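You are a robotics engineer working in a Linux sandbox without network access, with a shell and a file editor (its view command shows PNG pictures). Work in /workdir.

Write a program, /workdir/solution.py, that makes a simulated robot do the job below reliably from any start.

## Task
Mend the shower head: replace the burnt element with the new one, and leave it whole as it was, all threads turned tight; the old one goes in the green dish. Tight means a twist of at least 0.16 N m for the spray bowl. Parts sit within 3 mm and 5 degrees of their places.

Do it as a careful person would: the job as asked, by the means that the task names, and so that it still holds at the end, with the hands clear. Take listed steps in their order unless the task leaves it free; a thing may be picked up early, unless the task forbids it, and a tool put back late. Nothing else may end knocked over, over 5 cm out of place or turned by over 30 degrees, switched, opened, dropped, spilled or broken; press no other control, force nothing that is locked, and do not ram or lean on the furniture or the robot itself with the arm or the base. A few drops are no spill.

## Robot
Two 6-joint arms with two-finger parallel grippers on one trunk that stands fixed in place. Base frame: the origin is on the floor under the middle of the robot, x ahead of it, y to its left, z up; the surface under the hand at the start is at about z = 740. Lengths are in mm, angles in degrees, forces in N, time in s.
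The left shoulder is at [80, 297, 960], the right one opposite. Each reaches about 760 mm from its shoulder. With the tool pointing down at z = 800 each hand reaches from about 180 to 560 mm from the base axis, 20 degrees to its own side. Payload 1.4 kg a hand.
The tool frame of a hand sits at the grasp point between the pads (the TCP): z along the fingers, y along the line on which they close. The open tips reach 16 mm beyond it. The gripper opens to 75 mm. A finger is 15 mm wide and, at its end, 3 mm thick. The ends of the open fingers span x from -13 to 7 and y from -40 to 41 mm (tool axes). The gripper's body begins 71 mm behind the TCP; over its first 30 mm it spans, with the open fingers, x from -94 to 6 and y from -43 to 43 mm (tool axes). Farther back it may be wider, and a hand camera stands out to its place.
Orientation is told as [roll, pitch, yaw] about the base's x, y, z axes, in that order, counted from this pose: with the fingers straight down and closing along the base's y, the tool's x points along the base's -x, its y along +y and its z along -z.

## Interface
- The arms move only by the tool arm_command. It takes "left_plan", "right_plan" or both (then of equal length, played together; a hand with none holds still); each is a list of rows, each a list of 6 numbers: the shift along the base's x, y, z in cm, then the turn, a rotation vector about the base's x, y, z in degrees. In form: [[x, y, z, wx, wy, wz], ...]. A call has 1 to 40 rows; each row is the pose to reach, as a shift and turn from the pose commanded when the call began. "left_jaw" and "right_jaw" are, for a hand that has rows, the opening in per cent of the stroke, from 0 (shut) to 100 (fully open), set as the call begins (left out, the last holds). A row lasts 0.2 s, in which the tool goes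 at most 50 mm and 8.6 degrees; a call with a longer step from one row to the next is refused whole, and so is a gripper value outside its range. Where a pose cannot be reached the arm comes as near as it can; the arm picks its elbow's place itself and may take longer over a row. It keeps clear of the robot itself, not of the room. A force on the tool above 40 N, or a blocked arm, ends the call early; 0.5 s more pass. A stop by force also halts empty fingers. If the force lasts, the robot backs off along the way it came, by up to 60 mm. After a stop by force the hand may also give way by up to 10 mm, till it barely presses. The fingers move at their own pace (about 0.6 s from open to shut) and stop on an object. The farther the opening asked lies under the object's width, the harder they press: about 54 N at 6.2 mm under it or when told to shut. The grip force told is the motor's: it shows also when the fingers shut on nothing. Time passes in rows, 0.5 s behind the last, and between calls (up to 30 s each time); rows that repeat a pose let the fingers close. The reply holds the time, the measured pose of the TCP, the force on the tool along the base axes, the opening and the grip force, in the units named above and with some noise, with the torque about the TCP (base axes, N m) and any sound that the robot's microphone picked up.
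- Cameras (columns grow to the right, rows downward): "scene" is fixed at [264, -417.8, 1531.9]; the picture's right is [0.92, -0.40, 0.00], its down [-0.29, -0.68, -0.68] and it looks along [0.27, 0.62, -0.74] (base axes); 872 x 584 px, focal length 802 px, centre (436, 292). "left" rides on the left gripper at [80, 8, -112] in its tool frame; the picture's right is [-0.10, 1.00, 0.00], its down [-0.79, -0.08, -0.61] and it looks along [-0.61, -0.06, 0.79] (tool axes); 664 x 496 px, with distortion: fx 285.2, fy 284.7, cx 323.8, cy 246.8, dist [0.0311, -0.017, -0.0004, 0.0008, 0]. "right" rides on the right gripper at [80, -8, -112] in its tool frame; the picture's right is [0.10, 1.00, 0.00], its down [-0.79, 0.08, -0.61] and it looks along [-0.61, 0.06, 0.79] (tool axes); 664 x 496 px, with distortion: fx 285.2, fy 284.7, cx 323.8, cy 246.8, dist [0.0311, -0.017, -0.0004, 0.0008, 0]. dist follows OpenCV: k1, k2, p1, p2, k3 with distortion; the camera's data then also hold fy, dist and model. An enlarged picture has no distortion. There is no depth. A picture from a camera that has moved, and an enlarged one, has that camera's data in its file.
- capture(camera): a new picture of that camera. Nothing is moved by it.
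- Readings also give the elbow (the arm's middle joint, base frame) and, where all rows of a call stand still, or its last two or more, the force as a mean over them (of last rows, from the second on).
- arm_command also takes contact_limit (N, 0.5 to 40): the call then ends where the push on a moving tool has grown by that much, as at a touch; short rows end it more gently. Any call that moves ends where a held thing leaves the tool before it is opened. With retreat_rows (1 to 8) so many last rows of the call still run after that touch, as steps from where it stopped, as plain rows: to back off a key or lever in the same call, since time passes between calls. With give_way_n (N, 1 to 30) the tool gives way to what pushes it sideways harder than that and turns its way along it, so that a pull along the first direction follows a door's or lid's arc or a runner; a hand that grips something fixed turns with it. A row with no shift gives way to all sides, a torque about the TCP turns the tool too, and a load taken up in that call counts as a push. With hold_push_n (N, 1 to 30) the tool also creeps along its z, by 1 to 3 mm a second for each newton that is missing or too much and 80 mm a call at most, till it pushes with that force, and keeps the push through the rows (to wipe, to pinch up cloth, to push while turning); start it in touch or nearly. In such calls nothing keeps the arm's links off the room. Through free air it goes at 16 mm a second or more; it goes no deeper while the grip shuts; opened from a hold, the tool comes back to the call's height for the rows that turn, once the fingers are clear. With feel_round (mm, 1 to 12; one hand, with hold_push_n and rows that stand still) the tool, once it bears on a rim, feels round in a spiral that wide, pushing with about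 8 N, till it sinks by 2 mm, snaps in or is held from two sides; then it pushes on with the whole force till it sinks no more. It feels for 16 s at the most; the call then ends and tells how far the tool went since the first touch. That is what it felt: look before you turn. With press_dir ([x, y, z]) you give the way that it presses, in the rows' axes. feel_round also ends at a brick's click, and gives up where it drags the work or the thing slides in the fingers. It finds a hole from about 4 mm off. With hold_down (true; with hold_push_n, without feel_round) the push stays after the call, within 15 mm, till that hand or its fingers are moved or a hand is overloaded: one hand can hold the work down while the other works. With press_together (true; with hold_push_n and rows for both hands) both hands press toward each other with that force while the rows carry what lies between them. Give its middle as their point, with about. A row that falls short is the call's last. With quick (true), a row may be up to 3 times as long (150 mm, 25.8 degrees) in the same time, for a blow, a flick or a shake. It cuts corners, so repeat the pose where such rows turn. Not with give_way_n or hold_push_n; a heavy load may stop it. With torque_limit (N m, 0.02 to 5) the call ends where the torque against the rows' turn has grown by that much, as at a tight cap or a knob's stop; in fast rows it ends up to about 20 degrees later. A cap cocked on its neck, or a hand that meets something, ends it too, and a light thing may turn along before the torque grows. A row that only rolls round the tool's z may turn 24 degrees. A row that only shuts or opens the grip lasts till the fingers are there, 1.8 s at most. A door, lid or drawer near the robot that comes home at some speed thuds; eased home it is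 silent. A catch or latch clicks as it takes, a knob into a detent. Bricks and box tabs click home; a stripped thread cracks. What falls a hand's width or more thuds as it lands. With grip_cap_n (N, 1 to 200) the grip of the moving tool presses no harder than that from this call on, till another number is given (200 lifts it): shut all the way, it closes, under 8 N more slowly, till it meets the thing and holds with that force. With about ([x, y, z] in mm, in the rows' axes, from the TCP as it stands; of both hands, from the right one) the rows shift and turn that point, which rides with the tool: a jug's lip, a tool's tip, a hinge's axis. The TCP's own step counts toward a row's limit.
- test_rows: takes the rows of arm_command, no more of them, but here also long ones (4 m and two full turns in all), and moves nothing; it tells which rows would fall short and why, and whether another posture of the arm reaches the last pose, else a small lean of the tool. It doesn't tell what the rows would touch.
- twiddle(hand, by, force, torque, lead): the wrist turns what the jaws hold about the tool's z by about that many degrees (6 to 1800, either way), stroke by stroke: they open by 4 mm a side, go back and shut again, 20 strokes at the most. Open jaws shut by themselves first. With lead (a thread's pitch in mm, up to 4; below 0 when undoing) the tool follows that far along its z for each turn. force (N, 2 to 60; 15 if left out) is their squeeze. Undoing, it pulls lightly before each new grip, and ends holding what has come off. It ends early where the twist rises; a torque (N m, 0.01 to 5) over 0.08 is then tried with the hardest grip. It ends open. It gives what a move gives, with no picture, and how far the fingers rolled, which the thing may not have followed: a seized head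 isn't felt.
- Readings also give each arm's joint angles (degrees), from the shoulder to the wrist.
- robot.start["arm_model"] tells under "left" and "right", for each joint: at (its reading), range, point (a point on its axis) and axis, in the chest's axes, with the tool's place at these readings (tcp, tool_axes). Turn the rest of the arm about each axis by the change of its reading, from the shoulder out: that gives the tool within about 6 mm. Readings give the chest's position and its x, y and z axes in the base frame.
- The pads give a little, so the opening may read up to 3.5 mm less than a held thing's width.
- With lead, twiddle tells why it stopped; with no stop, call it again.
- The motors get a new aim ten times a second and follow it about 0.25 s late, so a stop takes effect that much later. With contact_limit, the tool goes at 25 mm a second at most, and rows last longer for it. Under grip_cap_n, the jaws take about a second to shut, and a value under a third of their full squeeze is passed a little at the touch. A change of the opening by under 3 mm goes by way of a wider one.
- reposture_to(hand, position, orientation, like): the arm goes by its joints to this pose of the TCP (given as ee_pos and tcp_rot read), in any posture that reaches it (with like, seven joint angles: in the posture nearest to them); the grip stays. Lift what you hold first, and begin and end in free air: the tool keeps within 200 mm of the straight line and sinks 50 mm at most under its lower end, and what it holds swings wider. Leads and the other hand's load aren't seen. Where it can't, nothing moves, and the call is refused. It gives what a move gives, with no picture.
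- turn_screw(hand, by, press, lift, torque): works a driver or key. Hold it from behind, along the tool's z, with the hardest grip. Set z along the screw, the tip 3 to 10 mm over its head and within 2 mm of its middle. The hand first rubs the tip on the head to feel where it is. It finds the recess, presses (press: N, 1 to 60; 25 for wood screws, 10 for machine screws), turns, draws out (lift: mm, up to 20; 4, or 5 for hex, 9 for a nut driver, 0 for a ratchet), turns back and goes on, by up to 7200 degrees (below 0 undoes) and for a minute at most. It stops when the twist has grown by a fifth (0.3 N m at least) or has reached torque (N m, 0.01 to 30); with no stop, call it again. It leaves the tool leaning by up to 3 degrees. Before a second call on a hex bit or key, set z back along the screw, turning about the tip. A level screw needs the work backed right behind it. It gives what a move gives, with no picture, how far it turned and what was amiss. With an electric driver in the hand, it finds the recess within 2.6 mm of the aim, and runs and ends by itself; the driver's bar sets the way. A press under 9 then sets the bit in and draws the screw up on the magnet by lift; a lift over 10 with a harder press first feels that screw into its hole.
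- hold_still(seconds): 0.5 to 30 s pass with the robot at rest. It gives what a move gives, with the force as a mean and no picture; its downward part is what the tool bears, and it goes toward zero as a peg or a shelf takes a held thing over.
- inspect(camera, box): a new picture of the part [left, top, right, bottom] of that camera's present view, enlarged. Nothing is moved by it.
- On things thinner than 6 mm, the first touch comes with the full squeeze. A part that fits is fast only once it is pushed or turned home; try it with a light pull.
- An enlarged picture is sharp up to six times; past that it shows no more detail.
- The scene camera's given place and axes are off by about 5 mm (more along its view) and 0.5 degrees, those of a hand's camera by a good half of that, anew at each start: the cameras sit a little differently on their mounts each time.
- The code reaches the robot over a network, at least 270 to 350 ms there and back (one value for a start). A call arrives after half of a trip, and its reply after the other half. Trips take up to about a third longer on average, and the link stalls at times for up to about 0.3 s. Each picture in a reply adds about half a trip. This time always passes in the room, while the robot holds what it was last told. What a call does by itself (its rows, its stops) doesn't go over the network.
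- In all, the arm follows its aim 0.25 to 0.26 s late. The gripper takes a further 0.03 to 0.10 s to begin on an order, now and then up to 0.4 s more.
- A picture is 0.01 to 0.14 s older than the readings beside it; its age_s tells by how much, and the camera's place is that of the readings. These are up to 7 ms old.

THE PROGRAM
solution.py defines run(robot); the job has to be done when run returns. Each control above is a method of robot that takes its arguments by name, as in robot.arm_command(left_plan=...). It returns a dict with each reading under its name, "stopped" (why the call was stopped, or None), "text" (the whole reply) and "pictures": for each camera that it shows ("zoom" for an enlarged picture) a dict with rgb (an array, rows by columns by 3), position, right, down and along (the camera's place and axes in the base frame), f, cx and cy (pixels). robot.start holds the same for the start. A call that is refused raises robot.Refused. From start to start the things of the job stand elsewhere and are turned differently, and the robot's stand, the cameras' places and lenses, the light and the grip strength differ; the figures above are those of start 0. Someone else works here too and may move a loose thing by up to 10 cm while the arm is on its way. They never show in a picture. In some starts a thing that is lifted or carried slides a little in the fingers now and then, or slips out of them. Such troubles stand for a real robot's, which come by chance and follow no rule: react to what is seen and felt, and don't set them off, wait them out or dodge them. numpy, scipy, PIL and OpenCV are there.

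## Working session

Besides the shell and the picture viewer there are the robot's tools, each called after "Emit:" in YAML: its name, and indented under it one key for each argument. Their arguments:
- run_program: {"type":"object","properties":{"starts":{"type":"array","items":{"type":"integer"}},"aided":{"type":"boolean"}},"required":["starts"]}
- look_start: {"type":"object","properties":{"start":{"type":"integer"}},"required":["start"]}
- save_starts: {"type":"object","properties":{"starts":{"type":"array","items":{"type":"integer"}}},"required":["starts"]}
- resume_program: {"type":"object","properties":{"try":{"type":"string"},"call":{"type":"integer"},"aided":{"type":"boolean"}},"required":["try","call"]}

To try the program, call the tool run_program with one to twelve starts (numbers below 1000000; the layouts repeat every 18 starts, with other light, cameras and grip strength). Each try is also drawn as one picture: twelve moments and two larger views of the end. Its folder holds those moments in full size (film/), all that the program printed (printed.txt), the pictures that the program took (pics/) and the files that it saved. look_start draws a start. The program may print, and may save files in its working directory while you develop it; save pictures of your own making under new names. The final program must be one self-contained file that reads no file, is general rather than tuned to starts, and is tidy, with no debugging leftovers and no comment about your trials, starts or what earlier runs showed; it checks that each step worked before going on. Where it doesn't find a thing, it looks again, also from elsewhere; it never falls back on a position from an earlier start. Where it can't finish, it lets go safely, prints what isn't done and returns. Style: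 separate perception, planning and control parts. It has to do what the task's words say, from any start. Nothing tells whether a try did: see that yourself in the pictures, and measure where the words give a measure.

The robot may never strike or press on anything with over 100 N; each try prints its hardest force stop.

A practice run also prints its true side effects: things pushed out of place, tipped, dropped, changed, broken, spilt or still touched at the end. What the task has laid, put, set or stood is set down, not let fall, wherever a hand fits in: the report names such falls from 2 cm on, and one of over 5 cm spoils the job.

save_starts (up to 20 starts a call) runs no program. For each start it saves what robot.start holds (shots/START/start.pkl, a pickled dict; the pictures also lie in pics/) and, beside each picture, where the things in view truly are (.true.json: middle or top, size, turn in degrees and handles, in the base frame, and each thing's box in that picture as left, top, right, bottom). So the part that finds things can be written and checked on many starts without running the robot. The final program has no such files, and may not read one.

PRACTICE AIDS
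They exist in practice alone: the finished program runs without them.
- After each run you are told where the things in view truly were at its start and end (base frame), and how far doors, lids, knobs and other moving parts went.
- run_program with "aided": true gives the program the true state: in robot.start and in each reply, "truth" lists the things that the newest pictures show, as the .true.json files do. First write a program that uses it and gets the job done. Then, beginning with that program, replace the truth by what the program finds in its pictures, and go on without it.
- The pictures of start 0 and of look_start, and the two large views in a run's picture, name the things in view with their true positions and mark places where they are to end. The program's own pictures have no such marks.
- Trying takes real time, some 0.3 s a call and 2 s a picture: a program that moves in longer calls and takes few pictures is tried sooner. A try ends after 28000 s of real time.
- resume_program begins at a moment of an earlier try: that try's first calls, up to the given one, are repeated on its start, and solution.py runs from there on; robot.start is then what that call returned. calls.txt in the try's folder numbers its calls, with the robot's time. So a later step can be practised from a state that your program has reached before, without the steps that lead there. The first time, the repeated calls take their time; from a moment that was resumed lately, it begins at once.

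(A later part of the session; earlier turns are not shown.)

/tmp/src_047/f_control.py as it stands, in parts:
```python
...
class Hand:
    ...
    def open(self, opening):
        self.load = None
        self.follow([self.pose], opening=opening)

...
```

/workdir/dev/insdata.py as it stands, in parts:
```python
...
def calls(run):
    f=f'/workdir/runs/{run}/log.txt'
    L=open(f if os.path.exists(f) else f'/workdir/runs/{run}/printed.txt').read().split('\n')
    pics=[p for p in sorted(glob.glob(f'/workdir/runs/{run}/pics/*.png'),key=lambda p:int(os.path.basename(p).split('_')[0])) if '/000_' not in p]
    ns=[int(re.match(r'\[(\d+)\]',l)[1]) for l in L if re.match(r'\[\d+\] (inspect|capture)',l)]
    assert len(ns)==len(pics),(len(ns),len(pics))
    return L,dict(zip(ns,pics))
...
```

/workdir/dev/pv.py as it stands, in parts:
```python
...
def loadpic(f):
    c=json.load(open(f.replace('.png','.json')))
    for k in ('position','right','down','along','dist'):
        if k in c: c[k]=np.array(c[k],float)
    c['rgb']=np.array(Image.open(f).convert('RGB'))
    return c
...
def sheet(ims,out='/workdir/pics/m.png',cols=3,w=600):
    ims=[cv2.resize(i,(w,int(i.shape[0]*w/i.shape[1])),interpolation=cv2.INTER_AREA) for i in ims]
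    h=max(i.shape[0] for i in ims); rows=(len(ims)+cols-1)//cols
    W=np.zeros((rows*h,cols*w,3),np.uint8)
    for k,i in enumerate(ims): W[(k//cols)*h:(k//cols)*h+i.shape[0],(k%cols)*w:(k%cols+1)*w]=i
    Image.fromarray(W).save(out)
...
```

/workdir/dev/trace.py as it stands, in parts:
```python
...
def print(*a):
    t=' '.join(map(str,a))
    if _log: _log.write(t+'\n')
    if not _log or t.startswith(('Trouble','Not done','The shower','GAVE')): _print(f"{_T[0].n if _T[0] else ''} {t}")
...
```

```bash
cd /workdir && cat > /tmp/v.py <<'E'
exec(open('/workdir/dev/insdata.py').read().split("if __name__")[0])
L,P=calls('048_start214')
k=sorted(P)
print(k[:6],k[-3:])
sheet([loadpic(P[n])['rgb'] for n in (k[0],k[1],131,139)],cols=2,w=872)
E
python /tmp/v.py
```

```text
[3, 4, 6, 7, 10, 11] [136, 137, 139]
```

View /workdir/pics/m.png

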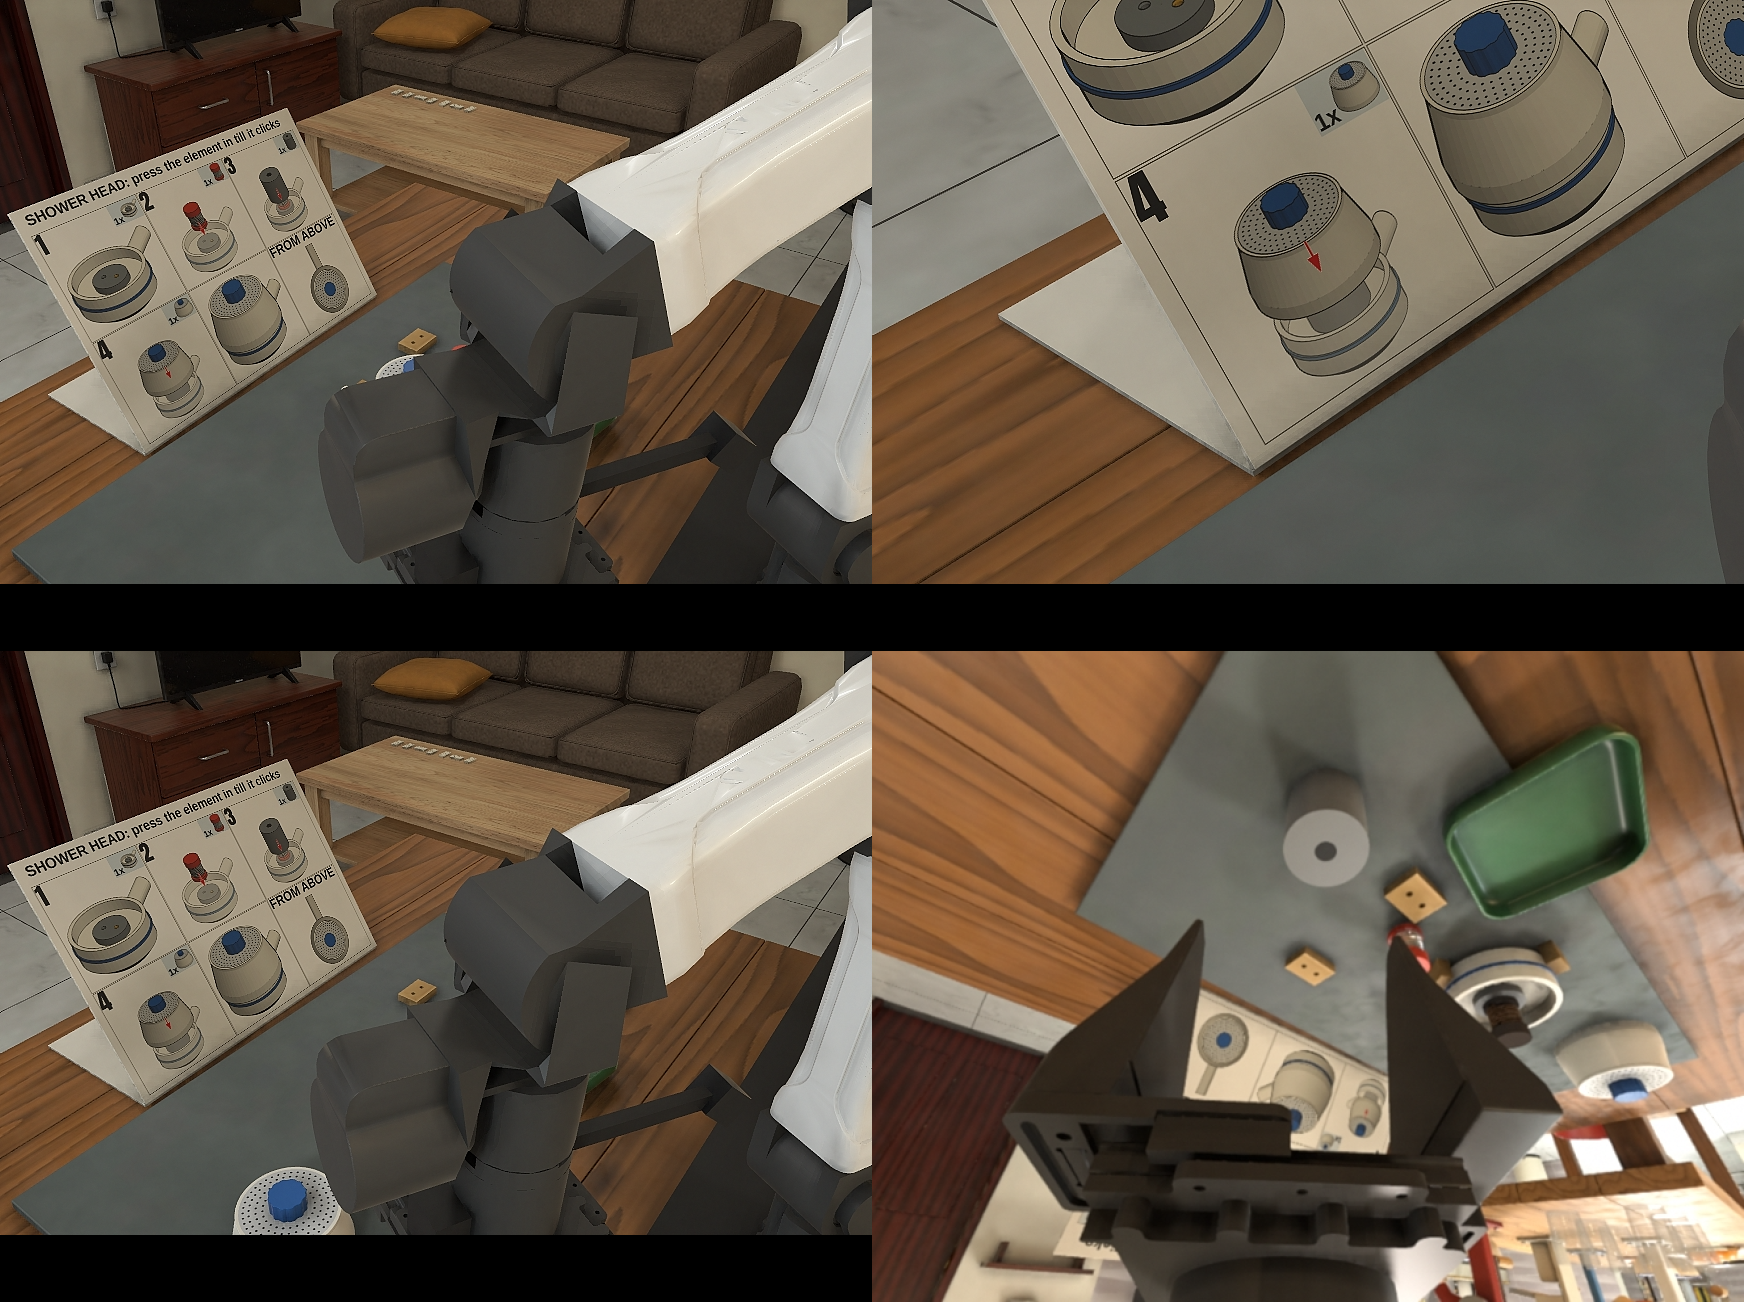

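```bash
cd /workdir; ls; ls src dev; wc -l src/*.py; cat build.py
```

```text
build.py
dev
kin.py
mont.py
pics
runs
shots
solution.py
src
start0
dev:
dishtest.py
dishtest2.py
drops.py
e1.py
e2.py
e3.py
e4.py
e5.py
e6.py
e7.py
e8.py
e9.py
firstturn.py
fitdims.py
full.py
holes2.py
holetest.py
ik.py
ik2.py
insdata.py
laytest.py
lib0.py
lostbowl.py
models0.py
off.py
pins2.py
plantest.py
presses.py
probe.py
probe2.py
probe3.py
probe4.py
pv.py
rect.py
rev.py
seg.sh
t_blue.py
t_end.py
t_first.py
t_hunt.py
t_ins.py
t_rest.py
t_rest2.py
t_seat.py
trace.py
vu.py
x1.py
x2.py

src:
a_geometry.py
b_models.py
b_parts.py
c_view.py
d_find.py
e_plan.py
f_control.py
g_bench.py
h_job.py
  114 src/a_geometry.py
   88 src/b_models.py
   60 src/b_parts.py
  214 src/c_view.py
  248 src/d_find.py
  164 src/e_plan.py
  222 src/f_control.py
  391 src/g_bench.py
  554 src/h_job.py
 2055 total
"""build.py [driver.py [state file]] : concatenates the sources into solution.py"""
import sys,glob
s=''.join(open(f).read() for f in sorted(glob.glob('/workdir/src/*.py')))
if len(sys.argv)>1:
    s+=open('/workdir/dev/trace.py').read()
    if len(sys.argv)>2: s+='STATE='+open(sys.argv[2]).read()+'\n'
    s+=open(sys.argv[1]).read()
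open('/workdir/solution.py','w').write(s); compile(s,'solution.py','exec')
```

```bash
cd /workdir; cat src/a_geometry.py src/b_models.py src/b_parts.py
```

```text
"""Mends the shower head: opens it, swaps the burnt element for the new one and closes it again.

The left hand does the work, guided by its own camera, while the right camera watches the thread.
For pulling the burnt element, one hand holds the housing down.
Parts: geometry, models, perception, planning, control, the job. Units are mm, degrees and N.
"""
import copy
import itertools
import re
from collections import namedtuple

import cv2
import numpy as np
from scipy.spatial import cKDTree
from scipy.spatial.transform import Rotation

# ======================================================================================
# Geometry
# ======================================================================================

X, Y, Z = np.eye(3)
FINGERS_DOWN = np.diag([-1.0, 1.0, -1.0])


def unit(v):
    v = np.asarray(v, float)
    return v / np.maximum(np.linalg.norm(v, axis=-1, keepdims=True), 1e-12)


def turn(vector):
    """Rotation matrix of a rotation vector given in degrees."""
    return Rotation.from_rotvec(np.radians(vector)).as_matrix()


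def turn_vector(matrix):
    return np.degrees(Rotation.from_matrix(matrix).as_rotvec())


def swing(a, b):
    """The smallest rotation that takes direction a to direction b."""
    return Rotation.align_vectors([unit(b)], [unit(a)])[0].as_matrix()


def angle_between(a, b):
    return float(np.degrees(np.arccos(np.clip(unit(a) @ unit(b), -1, 1))))


def heading(v):
    return float(np.degrees(np.arctan2(v[1], v[0])))


def wrap(angle, period=360.0):
    return (angle + period / 2) % period - period / 2


def flat(v):
    return np.asarray(v, float) * [1, 1, 0]


def attitude(yaw, lean=0.0, roll=0.0):
    """Tool axes: fingers lean from straight down towards the heading `yaw`, then roll."""
    return turn(Z * yaw) @ turn(-Y * lean) @ FINGERS_DOWN @ turn(Z * roll)


class Pose:
    """A rigid placement: axes R (columns) and origin p."""

    def __init__(self, p=(0, 0, 0), R=None):
        self.p = np.array(p, float)
        self.R = np.eye(3) if R is None else np.array(R, float)

    def __matmul__(self, other):
        return Pose(self.at(other.p), self.R @ other.R)

    def inverse(self):
        return Pose(-self.p @ self.R, self.R.T)

    def at(self, points):
        return np.asarray(points, float) @ self.R.T + self.p

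    def local(self, points):
        return (np.asarray(points, float) - self.p) @ self.R

    def shifted(self, d):
        return Pose(self.p + d, self.R)

    def turned(self, rotation, about=None):
        about = self.p if about is None else np.asarray(about, float)
        return Pose(about + rotation @ (self.p - about), rotation @ self.R)

    @property
    def axis(self):
        return self.R[:, 2]

    @property
    def yaw(self):
        return heading(self.R[:, 0])

    @property
    def tilt(self):
        return angle_between(self.axis, Z)

    @property
    def lying(self):
        return 50 < self.tilt < 130

    @property
    def upturned(self):
        return self.tilt >= 130

    @property
    def upward(self):
        """The axis, reversed if the part stands on its head."""
        return -self.axis if self.upturned else self.axis


# ======================================================================================
# Models: the shapes of the parts and of the hand
# ======================================================================================

ANY, INWARD, OUTWARD, ABOVE, BELOW = (0, 0), (-1, 0), (1, 0), (0, 1), (0, -1)


def ring(r, h, lighter=ANY):
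    """A circular edge; `lighter` is the side on which it looks lighter."""
    return r, h, lighter


def wall(r0, h0, r1, h1, lighter=ANY):
    """A round wall, of which the two sides of the outline show."""
    return r0, h0, r1, h1, lighter


class Shape:
    """A round part, in its own frame: origin at the middle of its foot, z along its axis.

    profile: its cut as (radius, height) corners, which hides what lies behind it.
    lines: straight edges, as (one end, other end, direction of the lighter side).
    taper: the slope of the wall on which it can lie.
    """

    def __init__(self, profile=(), rings=(), walls=(), lines=(), taper=0.0):
        self.profile = np.array(profile, float).reshape(-1, 2)
        self.rings, self.walls, self.taper = list(rings), list(walls), taper
        self.lines = np.array(lines, float).reshape(-1, 3, 3)
        self.radius, self.height = self.profile.max(0) if len(self.profile) else (0.0, 0.0)

    def topped(self, other, height):
        """This part with another one on it."""
        return Shape([*self.profile, *(other.profile + [0, height])],
                     self.rings + [ring(r, h + height, lighter) for r, h, lighter in other.rings],
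                     self.walls + [wall(r0, h0 + height, r1, h1 + height, lighter)
                                   for r0, h0, r1, h1, lighter in other.walls])

    def middle_height(self, axis):
        """How high the part's middle is when it rests with its axis in a direction."""
        depths = np.vstack([self.profile, (0, 0)]) @ [np.hypot(*axis[:2]), -axis[2]]
        return depths.max() + self.height / 2 * axis[2]

    def edges(self, eye, step):
        """Point, tangent and lighter side along all edges, as seen from `eye` (part's frame)."""
        found = []
        for r, h, (out, up) in self.rings:
            a = np.linspace(0, 2 * np.pi, max(20, int(2 * np.pi * r / step)), endpoint=False)
            radial = np.stack([np.cos(a), np.sin(a), 0 * a], 1)
            found.append((r * radial + h * Z, np.cross(Z, radial), out * radial + up * Z))
        lines = list(self.lines)
        for r0, h0, r1, h1, (out, _) in self.walls:
            cosine = (r0 + (r1 - r0) * (eye[2] - h0) / (h1 - h0)) / max(np.hypot(*eye[:2]), 1e-6)
            if abs(cosine) < 0.98:
                for side in (-1, 1):
                    a = np.arctan2(eye[1], eye[0]) + side * np.arccos(cosine)
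                    radial = np.array([np.cos(a), np.sin(a), 0])
                    lines.append((r0 * radial + h0 * Z, r1 * radial + h1 * Z, out * radial))
        for a, b, lighter in lines:
            n = max(3, int(np.linalg.norm(b - a) / step))
            points = a + np.outer((np.arange(n) + 0.5) / n, b - a)
            found.append((points, np.tile(unit(b - a), (n, 1)), np.tile(lighter, (n, 1))))
        return [np.concatenate(column) for column in zip(*found)]

    def hides(self, eye, points, grow=0.0):
        """Which points this part hides from `eye` (both in the part's frame)."""
        ray = points - eye
        end = 1 - 2.0 / np.linalg.norm(ray, axis=1)
        hidden = np.zeros(len(points), bool)
        profile = self.profile + [grow - 0.15, 0]
        with np.errstate(divide="ignore", invalid="ignore"):
            for (r0, h0), (r1, h1) in zip(profile[:-1], profile[1:]):
                if h0 == h1:
                    t = (h0 - eye[2]) / ray[:, 2]
                    r = np.linalg.norm(eye[:2] + t[:, None] * ray[:, :2], axis=1)
                    hidden |= (t > 0) & (t < end) & (r >= min(r0, r1) - grow) & (r <= max(r0, r1))
                    continue
                slope = (r1 - r0) / (h1 - h0)
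                r_eye, r_ray = r0 + slope * (eye[2] - h0), slope * ray[:, 2]
                a = ray[:, 0] ** 2 + ray[:, 1] ** 2 - r_ray ** 2
                b = ray[:, :2] @ eye[:2] - r_eye * r_ray
                root = np.sqrt(b * b - a * (eye[:2] @ eye[:2] - r_eye ** 2))
                for t in ((-b - root) / a, (-b + root) / a):
                    h = eye[2] + t * ray[:, 2]
                    hidden |= (t > 0) & (t < end) & (h >= min(h0, h1) - grow) & (h <= max(h0, h1) + grow)
        return hidden


BOARD_TOP = 752.0
WORK_AREA = np.array([[230.0, -480.0], [730.0, 680.0]])
BOARD_SPAN = np.array([[-110.0, -360.0], [230.0, 360.0]])   # from the housing; x along its handle

CRADLE = [(30, 51, 14), (30, -51, 14), (-59, 0, 14), (92, 0, 32)]   # its blocks: x, y and radius

RIM, FLOOR, SOCKET_TOP = 45.0, 30.0, 39.0                   # heights in the housing
PIN_OFFSET, PIN_LENGTH, HOLE_RADIUS = 9.0, 8.0, 2.9
ELEMENT_SEAT = SOCKET_TOP - PIN_LENGTH
THREAD_PITCH, THREAD_LENGTH = 3.0, 7.5
FINGERTIP = 16.0                                            # beyond the tool's origin
FACE, BOWL_SEAT = 55.2, 36.0                                # the bowl's face; its foot when tight
BOWL_WALL = 2.6

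HOUSING = Shape(
    [(0, 0), (52, 0), (52, RIM), (46.8, RIM), (46.8, FLOOR), (23.4, FLOOR), (23.4, SOCKET_TOP), (0, SOCKET_TOP)],
    rings=[ring(52, RIM, INWARD), ring(46.8, RIM, OUTWARD), ring(52, 30.2, ABOVE), ring(53.1, 26.8, (1, -1)),
           ring(23.4, SOCKET_TOP), ring(23.4, FLOOR, OUTWARD)],
    walls=[wall(52, 30.2, 52, RIM, INWARD), wall(23.4, FLOOR, 23.4, SOCKET_TOP, OUTWARD)])
HOUSING_SIDE = Shape(HOUSING.profile, HOUSING.rings + [ring(52, 0, ABOVE)],
                     HOUSING.walls + [wall(52, 2, 52, 26, INWARD)])

CHAMBER = Shape([(0, 0), (27, 0), (27, 56), (0, 56)],
                rings=[ring(27, 0), ring(23.5, 0, OUTWARD), ring(27, 56), ring(7, 56, OUTWARD)],
                walls=[wall(27, 0, 27, 56)])

ELEMENT = Shape([(0, 8), (16, 8), (16, 13), (14, 13), (14, 38), (16, 38), (16, 49), (0, 49)],
                rings=[ring(16, 8), ring(16, 13), ring(16, 38), ring(15.9, 49)],
                walls=[wall(16, 8, 16, 13), wall(14, 15, 14, 37), wall(16, 38, 16, 48.5)])

BOWL = Shape([(0, 0), (56, 0), (56, 13), (47.2, 51), (47.2, FACE), (16.2, FACE), (16.2, 72), (0, 72)],
             rings=[ring(56, 0), ring(47.2, FACE), ring(44, FACE, OUTWARD), ring(16.2, FACE, OUTWARD), ring(16.3, 72)],
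             walls=[wall(56, 0, 56, 13, INWARD), wall(56, 13, 47, 51, INWARD), wall(16.4, FACE, 16.4, 72, OUTWARD)],
             taper=0.24)
NOZZLES = np.array([turn(Z * 360 * k / n) @ [r, 0, FACE]
                    for r, n in ((23, 24), (29, 30), (35, 36), (40, 42)) for k in range(n)])
NOZZLE_PERIOD = 60.0


def finger_outline(width):
    """The edges of both fingers against what lies behind them, in the tool frame."""
    lines = []
    for side in (-1, 1):
        def at(x, thickness, z):
            return x, side * (width / 2 + thickness), z
        lines += [(at(6, 0.4, 14.9), at(6, 1.8, 14.9), Z),
                  (at(6, 3.4, 13), at(6, 6.8, -6), side * Y),
                  (at(6, 8.8, -14), at(6, 18.85, -38), side * Y),
                  (at(-11.8, 0.2, 8), at(-38.3, 1.8, -22), -side * Y)]
    return Shape(lines=lines)


def hand_hulls(width):
    """Convex hulls (tool frame) of what the hand's own camera sees of the hand."""
    tip = [(7, -1, 16), (7, 3.5, 16), (-7, -1, 17), (7, 8.5, -10), (-29, -1, -10), (7, -1, -10)]
    root = [(7, 8.5, -10), (-29, -1, -10), (7, -1, -10), (7, 27, -50), (7, 27, -70), (7, -1, -70), (-80, -1, -52)]
    hulls = [(np.array(part) + [0, width / 2, 0]) * [1, side, 1] for part in (tip, root) for side in (-1, 1)]
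    return hulls + [np.array(list(itertools.product((-94, 7), (-60, 60), (-60, -100))), float)]
```

```bash
cd /workdir; cat src/c_view.py src/d_find.py
```

```text
# ======================================================================================
# Perception
# ======================================================================================

MAP_BORDER = 300


def camera_of(picture):
    u, _, vt = np.linalg.svd(np.stack([picture["right"], picture["down"], picture["along"]], 1))
    return Pose(picture["position"], u @ vt)


class View:
    """One picture without distortion, with its camera. `hulls` are bodies that block the sight."""

    def __init__(self, picture, hulls=(), camera=None):
        rgb = np.ascontiguousarray(picture["rgb"])
        self.f = float(picture["f"])
        self.centre = np.array([picture["cx"], picture["cy"]], float) - 0.5
        if picture.get("dist") is not None:
            lens = np.array([[self.f, 0, self.centre[0]], [0, picture["fy"], self.centre[1]], [0, 0, 1]])
            plain = lens.copy()
            plain[1, 1] = self.f
            rgb = cv2.undistort(rgb, lens, np.asarray(picture["dist"], float), None, plain)
        self.camera = camera or camera_of(picture)
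        self.rgb = rgb
        self.size = np.array(rgb.shape[1::-1])
        self.tone = np.log(cv2.GaussianBlur(rgb.astype(np.float32), (0, 0), 0.9) + 25)
        self.maps = {}
        self.blocked = np.zeros(rgb.shape[:2], np.uint8)
        for hull in hulls:
            outline = cv2.convexHull(np.clip(self.project(hull), -2e4, 2e4).astype(np.int32))
            cv2.fillConvexPoly(self.blocked, outline, 1)

    def project(self, points):
        q = self.camera.local(points)
        return self.centre + self.f * q[..., :2] / np.maximum(q[..., 2:], 1.0)

    def rays(self, pixels):
        q = (np.asarray(pixels, float) - self.centre) / self.f
        return unit(np.concatenate([q, np.ones_like(q[..., :1])], -1) @ self.camera.R.T)

    def on_plane(self, pixels, point, normal=Z):
        """Where the rays of these pixels meet a plane."""
        rays = self.rays(pixels)
        return self.camera.p + rays * (((point - self.camera.p) @ normal) / (rays @ normal))[..., None]

    def scale(self, point):
        """Pixels per mm at a point."""
        return self.f / max(self.camera.local(point)[2], 1.0)

    def shows(self, pixels, border=2):
        inside = np.all((pixels >= border) & (pixels < self.size - 1 - border), axis=-1)
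        at = np.clip(np.round(pixels), 0, self.size - 1).astype(int)
        return inside & (self.blocked[at[..., 1], at[..., 0]] == 0)

    @staticmethod
    def sample(image, pixels):
        grid = np.asarray(pixels, np.float32).reshape(len(pixels), -1, 2)
        values = cv2.remap(image, grid, None, cv2.INTER_LINEAR, borderMode=cv2.BORDER_REPLICATE)
        return values.reshape(np.shape(pixels)[:-1] + image.shape[2:])


class Fit:
    """A pose found in a picture, and the share of the model's edges that were met there."""

    def __init__(self, pose, share=0.0, count=0):
        self.pose, self.share, self.count = pose, share, count


def better(*fits):
    return max(fits, key=lambda fit: fit.share)


def visible_edges(view, shape, pose, others=(), clip=True):
    """The part's edge points that should show (in its frame) with their pixels and normals.

    Where the lighter side is known (`signed`), the normal points to it.
    """
    eye = pose.local(view.camera.p)
    points, tangents, lighter = shape.edges(eye, max(6.0 / view.scale(pose.p), 0.5))
    world = pose.at(points)
    keep = ~shape.hides(eye, points)
    for other, place in others:
        keep &= ~other.hides(place.local(view.camera.p), place.local(world), grow=1.0)
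    pixels = view.project(world)
    normals = unit(view.project(pose.at(points + 0.1 * tangents)) - pixels)[:, ::-1] * [1, -1]
    side = np.sum((view.project(pose.at(points + 0.1 * lighter)) - pixels) * normals, 1)
    normals[side < 0] *= -1
    if clip:
        keep &= view.shows(pixels)
    return points[keep], pixels[keep], normals[keep], np.any(lighter != 0, 1)[keep]


def nearest_edges(view, pixels, normals, signed, reach):
    """For each point: the offset (px) along its normal to the likeliest edge, and its contrast."""
    steps = np.arange(-int(reach) - 3, int(reach) + 4)
    across = normals[:, ::-1] * [1, -1]
    grid = (pixels[:, None, None] + steps[None, :, None, None] * normals[:, None, None]
            + np.array([-2, 0, 2])[None, None, :, None] * across[:, None, None])
    line = view.sample(view.tone, grid).mean(2)
    change = line[:, 2:] - line[:, :-2]
    rise = np.linalg.norm(change, axis=2)
    before, here, after = rise[:, :-2], rise[:, 1:-1], rise[:, 2:]
    offsets = steps[2:-2]
    merit = np.sqrt(np.minimum(here, 0.5)) * np.exp(-(offsets / (reach + 1.0)) ** 2)
    merit *= (here >= before) & (here > after) & (~signed[:, None] | (change[:, 1:-1].sum(2) > 0))
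    rows, best = np.arange(len(pixels)), merit.argmax(1)
    a, b, c = before[rows, best], here[rows, best], after[rows, best]
    between = np.clip(0.5 * (a - c) / np.minimum(a - 2 * b + c, -1e-6), -0.5, 0.5)
    return offsets[best] + between, b * (merit[rows, best] > 0)


def solve_pose(view, pose, points, targets, normals, trust, spread, prior, sway):
    """Moves the pose so that its points meet their target pixels, along the given normals.

    sway: how far the position (mm), the tilt and the spin (degrees) may lie from `prior`.
    Returns the pose and what each point misses by (px).
    """
    stiffness = 1.0 / np.array([sway[0]] * 3 + [sway[1], sway[1], sway[2]]) ** 2
    middle = Z * points[:, 2].mean()
    for _ in range(3):
        world = pose.at(points)
        miss = np.sum((targets - view.project(world)) * normals, 1)
        q = view.camera.local(world)
        pull = np.column_stack([normals, -np.sum(normals * q[:, :2], 1) / q[:, 2]]) * (view.f / q[:, 2:])
        pull = pull @ view.camera.R.T @ pose.R
        slope = np.hstack([pull, np.radians(np.cross(points - middle, pull))])
        weight = trust / (1 + (miss / spread) ** 2) ** 2 / 4.0
        drift = np.r_[pose.local(prior.at(middle)) - middle, turn_vector(pose.R.T @ prior.R)]
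        step = np.linalg.solve(slope.T @ (slope * weight[:, None]) + np.diag(stiffness),
                               slope.T @ (weight * miss) + stiffness * drift)
        pose = pose.turned(turn(pose.R @ step[3:]), pose.at(middle)).shifted(pose.R @ step[:3])
    return pose, np.sum((targets - view.project(pose.at(points))) * normals, 1)


def refine(view, shape, pose, others=(), reach=3.0, prior=None, sway=(20.0, 5.0, 0.01)):
    """Moves the pose, which may be `reach` mm off, till the model's edges lie on the picture's."""
    prior = prior or pose
    scale = view.scale(pose.at(Z * shape.height / 2))
    fit = Fit(pose)
    for span in np.geomspace(max(reach * scale, 3.0), 2.5, 6):
        points, pixels, normals, signed = visible_edges(view, shape, pose, others)
        if len(points) < 12:
            return Fit(pose)
        offsets, contrast = nearest_edges(view, pixels, normals, signed, span)
        trust = np.clip((contrast - 0.025) / 0.1, 0, 1)
        pose, miss = solve_pose(view, pose, points, pixels + offsets[:, None] * normals, normals,
                                trust, 0.3 * span, prior, sway)
        met = trust * (np.abs(miss) < max(1.0, 0.3 * scale))
        fit = Fit(pose, float(met.mean()), float(met.sum()))
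    return fit


def edge_maps(view, shrink):
    """How strongly an edge shows at or next to each pixel, for 16 directions of its lighter side."""
    tone = cv2.resize(view.tone, None, fx=1 / shrink, fy=1 / shrink, interpolation=cv2.INTER_AREA)
    gx, gy = (cv2.Sobel(tone, cv2.CV_32F, *order) / 4 for order in ((1, 0), (0, 1)))
    xx, xy, yy = (gx * gx).sum(2), (gx * gy).sum(2), (gy * gy).sum(2)
    strength = np.clip((np.sqrt(xx + yy) - 0.03) / 0.2, 0, 1)
    strength *= 1 - cv2.resize(view.blocked, tone.shape[1::-1], interpolation=cv2.INTER_NEAREST)
    direction = 0.5 * np.arctan2(2 * xy, xx - yy)
    gx, gy = gx.sum(2), gy.sum(2)
    maps = []
    for a in np.arange(16) * np.pi / 8:
        match = strength * np.cos(direction - a) ** 8 * (gx * np.cos(a) + gy * np.sin(a) > 0)
        match = cv2.GaussianBlur(cv2.dilate(match.astype(np.float32), np.ones((3, 3))), (0, 0), 0.8)
        maps.append(match - 0.5 * cv2.blur(match, (15, 15)))
    return maps + [np.maximum(maps[k], maps[k - 8]) for k in range(16)]


def search(view, shape, guesses, reach, others=(), keep=4, detail=45):
    """Slides the outline of each guessed pose over the picture; returns the best scores and poses.

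    detail: the part's radius in pixels, at most, when the picture is shrunk for this.
    """
    centre = guesses[0].at(Z * shape.height / 2)
    shrink = max(1.0, round(2 * view.scale(centre) * max(shape.radius, 20) / detail) / 2)
    n = int(np.clip(reach * view.scale(centre) / shrink, 2, MAP_BORDER / 2))
    if shrink not in view.maps:
        view.maps[shrink] = [np.pad(m, MAP_BORDER) for m in edge_maps(view, shrink)]
    found = []
    for guess in guesses:
        _, pixels, normals, signed = visible_edges(view, shape, guess, others, clip=False)
        cells = np.round((pixels + 0.5) / shrink - 0.5).astype(int) + MAP_BORDER - n
        bins = np.round(np.arctan2(normals[:, 1], normals[:, 0]) * 8 / np.pi).astype(int) % 16 + 16 * ~signed
        score = np.zeros((2 * n + 1, 2 * n + 1), np.float32)
        for (x, y), k in zip(cells, bins):
            window = view.maps[shrink][k][max(y, 0):y + 2 * n + 1, max(x, 0):x + 2 * n + 1]
            if min(x, y) >= 0 and window.shape == score.shape:
                score += window
        score /= max(len(cells), 20)
        middle = guess.at(Z * shape.height / 2)
        for _ in range(2):
            y, x = np.unravel_index(score.argmax(), score.shape)
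            ray = view.rays(view.project(middle) + shrink * np.array([x - n, y - n]))
            found.append((float(score[y, x]), guess.turned(swing(middle - view.camera.p, ray), view.camera.p)))
            score[max(y - 4, 0):y + 5, max(x - 4, 0):x + 5] = -1
    return sorted(found, key=lambda item: -item[0])[:keep]


def locate(view, shape, guess, reach, others=(), sway=(20.0, 5.0, 0.01)):
    """Finds a part that lies within `reach` mm of the guess; a poor fit is the start of a further search."""
    best = Fit(guess)
    for _ in range(3):
        if best.share < 0.65:
            sight = unit(best.pose.at(Z * shape.height / 2) - view.camera.p)
            depths = np.linspace(-1, 1, 7) * min(reach, 24.0)
            starts = search(view, shape, [best.pose.shifted(sight * d) for d in depths], reach, others)
            fits = [refine(view, shape, start, others, 3 + reach / 16, guess, sway) for _, start in starts]
            best = max(best, *fits, key=lambda fit: fit.count)
    return refine(view, shape, best.pose, others, 1.5, guess, sway)


def dark_spots(view, size):
    """Pixel centres of small dark spots, about `size` pixels across."""
    grey = cv2.GaussianBlur(view.rgb.astype(np.float32).mean(2), (0, 0), 0.6)
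    kernel = cv2.getStructuringElement(cv2.MORPH_ELLIPSE, (int(size * 1.2) * 2 + 3,) * 2)
    ground = cv2.morphologyEx(grey, cv2.MORPH_CLOSE, kernel)
    depth = (ground - grey) / (ground + 10)
    count, labels, stats, _ = cv2.connectedComponentsWithStats((depth > 0.18).astype(np.uint8))
    rows, columns = np.indices(grey.shape)
    mass, x, y = (np.bincount(labels.ravel(), (depth * term).ravel(), count) for term in (1, columns, rows))
    fits = (stats[:, 4] > 0.12 * size ** 2) & (stats[:, 2:4].max(1) < 2.2 * size + 2)
    spots = np.column_stack([x, y])[fits] / mass[fits, None]
    return spots[view.shows(spots)]


def fit_nozzles(view, pose):
    """Sharpens a bowl's pose, its spin included (up to the pattern's period), on its nozzles."""
    scale = view.scale(pose.at(Z * FACE))
    spots = dark_spots(view, 2.2 * scale)
    if len(spots) < 25:
        return Fit(pose)
    tree = cKDTree(spots)
    on_face = pose.local(view.on_plane(spots, pose.at(Z * FACE), pose.axis))
    on_face = on_face[np.abs(np.hypot(on_face[:, 0], on_face[:, 1]) - 32) < 14, :2]
    pattern = cKDTree(NOZZLES[:, :2])
    shifts = np.array(list(itertools.product(np.linspace(-2.4, 2.4, 7), repeat=2)))
    trials = []
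    for spin in np.arange(-0.5, 0.5, 1 / 40) * NOZZLE_PERIOD:
        gaps = pattern.query((on_face - shifts[:, None]) @ turn(Z * spin)[:2, :2])[0]
        score = np.exp(-gaps ** 2 / 1.5).sum(1)
        trials.append((score.max(), spin, shifts[score.argmax()]))
    best = Fit(pose)
    for _, spin, shift in sorted(trials, key=lambda trial: -trial[0])[:4]:
        trial = pose @ Pose([*shift, 0], turn(Z * spin))
        open_ = view.shows(view.project(trial.at(NOZZLES))) & ~BOWL.hides(trial.local(view.camera.p), NOZZLES, 0.5)
        points = NOZZLES[open_]
        if len(points) < 25:
            continue
        for spread in (1.0, 0.7, 0.4, 0.25):
            nearest = spots[tree.query(view.project(trial.at(points)))[1]]
            trial, miss = solve_pose(view, trial, np.repeat(points, 2, 0), np.repeat(nearest, 2, 0),
                                     np.tile(np.eye(2), (len(points), 1)), 1.0, spread * scale, trial, (20, 10, 10))
        met = np.linalg.norm(miss.reshape(-1, 2), axis=1) < max(0.25 * scale, 0.6)
        if met.sum() > best.count:
            best = Fit(trial, float(met.mean()), float(met.sum()))
    return best


def sharpened(view, outline):
    """The fit of a bowl's outline, or that of its nozzles where they show well."""
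    nozzles = fit_nozzles(view, outline.pose)
    return better(Fit(nozzles.pose, outline.share), nozzles) if nozzles.share > 0.4 else outline


def fit_pins(view, pose):
    """Gives an element's pose the spin (up to half a turn) at which its brass pins show."""
    rgb = cv2.GaussianBlur(view.rgb.astype(np.float32), (0, 0), 0.9)
    brass = np.clip(((rgb[..., 1] - rgb[..., 2]) / (rgb[..., 1] + 8) - 0.5) / 0.12, -1, 1)
    eye = pose.local(view.camera.p)
    across = unit(np.cross(Z, eye))
    pin = np.array([across * x + Z * h for h in np.arange(-0.1, PIN_LENGTH, 0.2) for x in np.arange(-1.9, 2, 0.2)
                    if abs(x) < 1.2 + 0.4 * h])
    best = Fit(pose)
    for spin in np.arange(-90, 90, 1.0):
        points = np.concatenate([pin + turn(Z * spin) @ Y * y for y in (-PIN_OFFSET, PIN_OFFSET)])
        pixels = view.project(pose.at(points))
        votes = view.sample(brass, pixels) * (view.shows(pixels) & ~ELEMENT.hides(eye, points))
        if votes.sum() > max(best.count, 25):
            best = Fit(pose @ Pose(R=turn(Z * spin)), votes.sum() / np.abs(votes).sum(), votes.sum())
    return best


def chamber_reversed(view, pose):
    """Whether the chamber shows its mouth where the pose has its lid with the dark spot, or the reverse."""
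    eye = pose.local(view.camera.p) - Z * CHAMBER.height / 2
    lid_expected = eye[2] > 0
    circle = np.array([turn(Z * angle) @ X for angle in range(0, 360, 24)])
    pixels = view.project(pose.at([circle * r + Z * CHAMBER.height * lid_expected for r in (3.5, 11, 19, 25.5)]))
    if abs(eye[2]) - CHAMBER.height / 2 < 0.07 * np.hypot(*eye[:2]) or not view.shows(pixels[:2]).all():
        return False
    spot, around, inside, rim = view.sample(view.tone, pixels).mean(2)
    dark_spot = np.percentile(around - spot, 20)
    return dark_spot < 0.1 and np.median(rim - inside) > 0.06 if lid_expected else dark_spot > 0.2


def right_way_round(view, shape, fit):
    """The fit, turned end for end where the picture clearly asks for it."""
    turned = fit.pose @ Pose(Z * (shape.profile[0, 1] + shape.height), turn(X * 180))
    if shape is CHAMBER and chamber_reversed(view, fit.pose):
        return refine(view, shape, turned)
    if shape is ELEMENT and fit.pose.lying:
        other = refine(view, shape, turned)
        return other if other.share > fit.share + 0.08 else fit
    return fit


def fit_holes(view, pose):
    """Gives the housing's pose the spin, within 14 degrees, at which the socket's two holes show."""
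    span = np.arange(-4.6, 4.7, 0.1)
    patch = np.array([[x, y, SOCKET_TOP] for x in span for y in span if np.hypot(x, y) < 4.6])
    inside = np.hypot(patch[:, 0], patch[:, 1]) < HOLE_RADIUS

    def contrast(spin, y):
        tone = view.sample(view.tone, view.project(pose.at(patch + turn(Z * spin) @ Y * y)))
        unlike = np.minimum(np.linalg.norm(tone - np.median(tone[~inside], 0), axis=1), 0.3)
        return unlike[inside].mean() - unlike[~inside].mean()
    spin = max(np.arange(-14, 14.1, 0.5), key=lambda spin: contrast(spin, PIN_OFFSET) + contrast(spin, -PIN_OFFSET))
    return pose @ Pose(R=turn(Z * spin))


def is_blue(tone):
    return (tone[..., 2] - tone[..., 0] > 0.38) & (tone[..., 2] - tone[..., 1] > 0.12)


def is_red(tone):
    warm, yellow = tone[..., 0] - tone[..., 1], tone[..., 1] - tone[..., 2]
    return (warm > 0.42) & (warm - yellow > 0.32)


def is_dull(tone):
    return np.ptp(tone, axis=-1) < 0.5


def is_green(tone):
    return (tone[..., 1] - tone[..., 0] > 0.08) & (2 * tone[..., 1] - tone[..., 0] - tone[..., 2] > 0.33)


def is_wood(tone):
    return (tone[..., 0] - tone[..., 2] > 0.45) & (tone[..., 1] - tone[..., 2] > 0.25) & (tone[..., 0] > 4.7)


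def patches(view, colour, height, least):
    """Middles of the patches of a colour (over `least` mm square), laid at a height; largest first."""
    mask = (colour(view.tone) & (view.blocked == 0)).astype(np.uint8)
    _, _, stats, middles = cv2.connectedComponentsWithStats(cv2.morphologyEx(mask, cv2.MORPH_OPEN, np.ones((2, 2))))
    found = []
    for pixels, middle in zip(stats[1:, 4], middles[1:]):
        if view.rays(middle)[2] < -0.05:
            point = view.on_plane(middle, Z * height)
            area = pixels / view.scale(point) ** 2
            if area > least and np.all((point[:2] > WORK_AREA[0]) & (point[:2] < WORK_AREA[1])):
                found.append((area, point))
    return [point for _, point in sorted(found, key=lambda item: -item[0])]


def at_height(view, pose, shape, height):
    """Slides a pose along the line of sight till its middle lies at a height."""
    middle = pose.at(Z * shape.height / 2)
    return pose.shifted(view.on_plane(view.project(middle), Z * height) - middle)


def find_handle(view, bowl):
    """The heading of the white handle under the screwed-on bowl, or None."""
    headings = np.arange(0, 360, 2.0)
    plumb = Pose(bowl.p, swing(Z, bowl.axis))
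    white = np.median(view.sample(view.tone, view.project(plumb.at(0.95 * NOZZLES + Z * 2.8))), 0)

    def whiteness(across):
        strip = np.array([[r, y, 22 - BOWL_SEAT] for r in np.arange(66, 110, 4) for y in across], float)
        points = np.concatenate([strip @ turn(Z * a).T for a in headings])
        pixels, eye = view.project(plumb.at(points)), plumb.local(view.camera.p)
        seen = view.shows(pixels) & ~BOWL.hides(eye, points, 4)
        seen &= ~HOUSING.hides(eye + Z * BOWL_SEAT, points + Z * BOWL_SEAT, 4)
        tone = view.sample(view.tone, pixels) - white
        return (seen & (tone.min(1) > -0.4) & (np.ptp(tone, axis=1) < 0.25)).reshape(len(headings), -1).mean(1)

    score = whiteness((-5, 0, 5)) - whiteness((-32, 32))
    if score.max() < 0.35:
        return None
    offsets = wrap(headings - headings[score.argmax()])
    near = (np.abs(offsets) < 16) & (score > 0)
    return headings[score.argmax()] + np.average(offsets[near], weights=score[near])


def find_dish(view, near, reach):
    """Fits the dish (origin on its floor) within `reach` of a point, by its rim: its floor may gleam."""
    cell, border = 2.0, 44
    span = np.arange(-reach - border * cell, reach + border * cell + 1, cell)
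    square = np.stack(np.meshgrid(*[np.arange(-border, border + 1) * cell] * 2), -1)
    patterns = {}
    for yaw in np.arange(0, 90, 5.0):
        beyond = np.linalg.norm(np.maximum(np.abs(square @ turn(Z * yaw)[:2, :2]) - 40, 0), axis=-1) - 13
        rim, around = np.abs(beyond) < 2.5, np.abs(beyond - 9) < 5
        patterns[yaw] = (rim / rim.sum() - 0.5 * around / around.sum()).astype(np.float32)
    best = Fit(None)
    for rise in np.arange(-36, 37, 4.0) if np.linalg.norm(near - view.camera.p) < 500 else [0.0]:
        plane = np.stack(np.broadcast_arrays(near[0] + span, near[1] + span[:, None], BOARD_TOP + 20 + rise), -1)
        pixels = view.project(plane)
        green = view.shows(pixels) & (view.camera.local(plane)[..., 2] > 20) & is_green(view.sample(view.tone, pixels))
        for yaw, pattern in patterns.items():
            score = cv2.matchTemplate(green.astype(np.float32), pattern, cv2.TM_CCORR)
            row, column = np.unravel_index(score.argmax(), score.shape)
            if score.max() > best.share:
                best = Fit(Pose([*plane[row + border, column + border, :2], BOARD_TOP + 4], turn(Z * yaw)), score.max())
    return best


def dish_filled(view, dish):
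    """Whether something dark that isn't green lies in the dish."""
    span = np.arange(-46, 47, 2.0)
    tone = view.sample(view.tone, view.project(dish.at([[x, y, 16] for x in span for y in span])))
    return np.mean((tone[:, 0] > tone[:, 1] - 0.03) & (tone[:, 1] < 4.9)) > 0.06


def resting_poses(shape, spot, step):
    """The ways in which a part can stand, lean or lie on a spot, about `step` degrees apart."""
    turns = [turn(Z * angle) @ turn(Y * tilt) for tilt in np.arange(0, 181, step)
             for angle in np.linspace(0, 360, int(400 / step * np.sin(np.radians(tilt))) + 1, endpoint=False)]
    return [Pose(spot + Z * shape.middle_height(R @ Z) - R @ Z * shape.height / 2, R) for R in turns]


def has_colour(view, shape, pose, colour):
    """Whether a part's top end has a colour, on its face or, as that may gleam, on its near side."""
    radius, height = shape.profile[-2]
    eye = pose.local(view.camera.p)
    points = np.array([turn(Z * angle) @ unit(flat(eye)) * r + Z * h
                       for angle in (-40, 0, 40) for r, h in ((radius, height - 6), (radius / 3, height))])
    tone = view.sample(view.tone, view.project(pose.at(points)))
    shown = next((test for test, least in ((is_red, 0.3), (is_blue, 0.3), (is_dull, 0.6))
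                  if test(tone).mean() > least), None)
    return shown is (is_dull if shape.hides(eye, points).all() else colour)


def likely_spots(view, shape, colour, spots):
    """Where on the board a part seems to rest in a wide picture, likeliest first."""
    found = []
    for spot in spots:
        if view.camera.local(spot)[2] > 100 and view.shows(view.project(spot + Z * shape.height / 2), -30):
            for score, pose in search(view, shape, resting_poses(shape, spot, 30), 45, keep=3, detail=20):
                middle = at_height(view, pose, shape, spot[2] + shape.height / 2).at(Z * shape.height / 2)
                if has_colour(view, shape, pose, colour):
                    found.append((score, middle - Z * shape.height / 2))
    found.sort(key=lambda item: -item[0])
    return [spot for k, (_, spot) in enumerate(found)
            if all(np.linalg.norm(spot - better) > shape.radius for _, better in found[:k])]


def fit_resting(view, shape, colour, spot):
    """Fits a part that rests in any way about a spot, in an enlarged picture."""
    fits, poses = [Fit(Pose(spot))], resting_poses(shape, spot, 15)
    for _, start in search(view, shape, poses, 30, keep=12, detail=25) + search(view, shape, poses[:1], 30, keep=1):
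        fit = Fit(start)
        for reach in (2 + shape.radius / 9, 2 + shape.radius / 9, 3.0):
            fit = refine(view, shape, fit.pose, reach=reach, sway=(20.0, 15.0, 0.01))
        if has_colour(view, shape, fit.pose, colour):
            fits.append(fit)
    return right_way_round(view, shape, max(fits, key=lambda fit: fit.share * fit.count))
```

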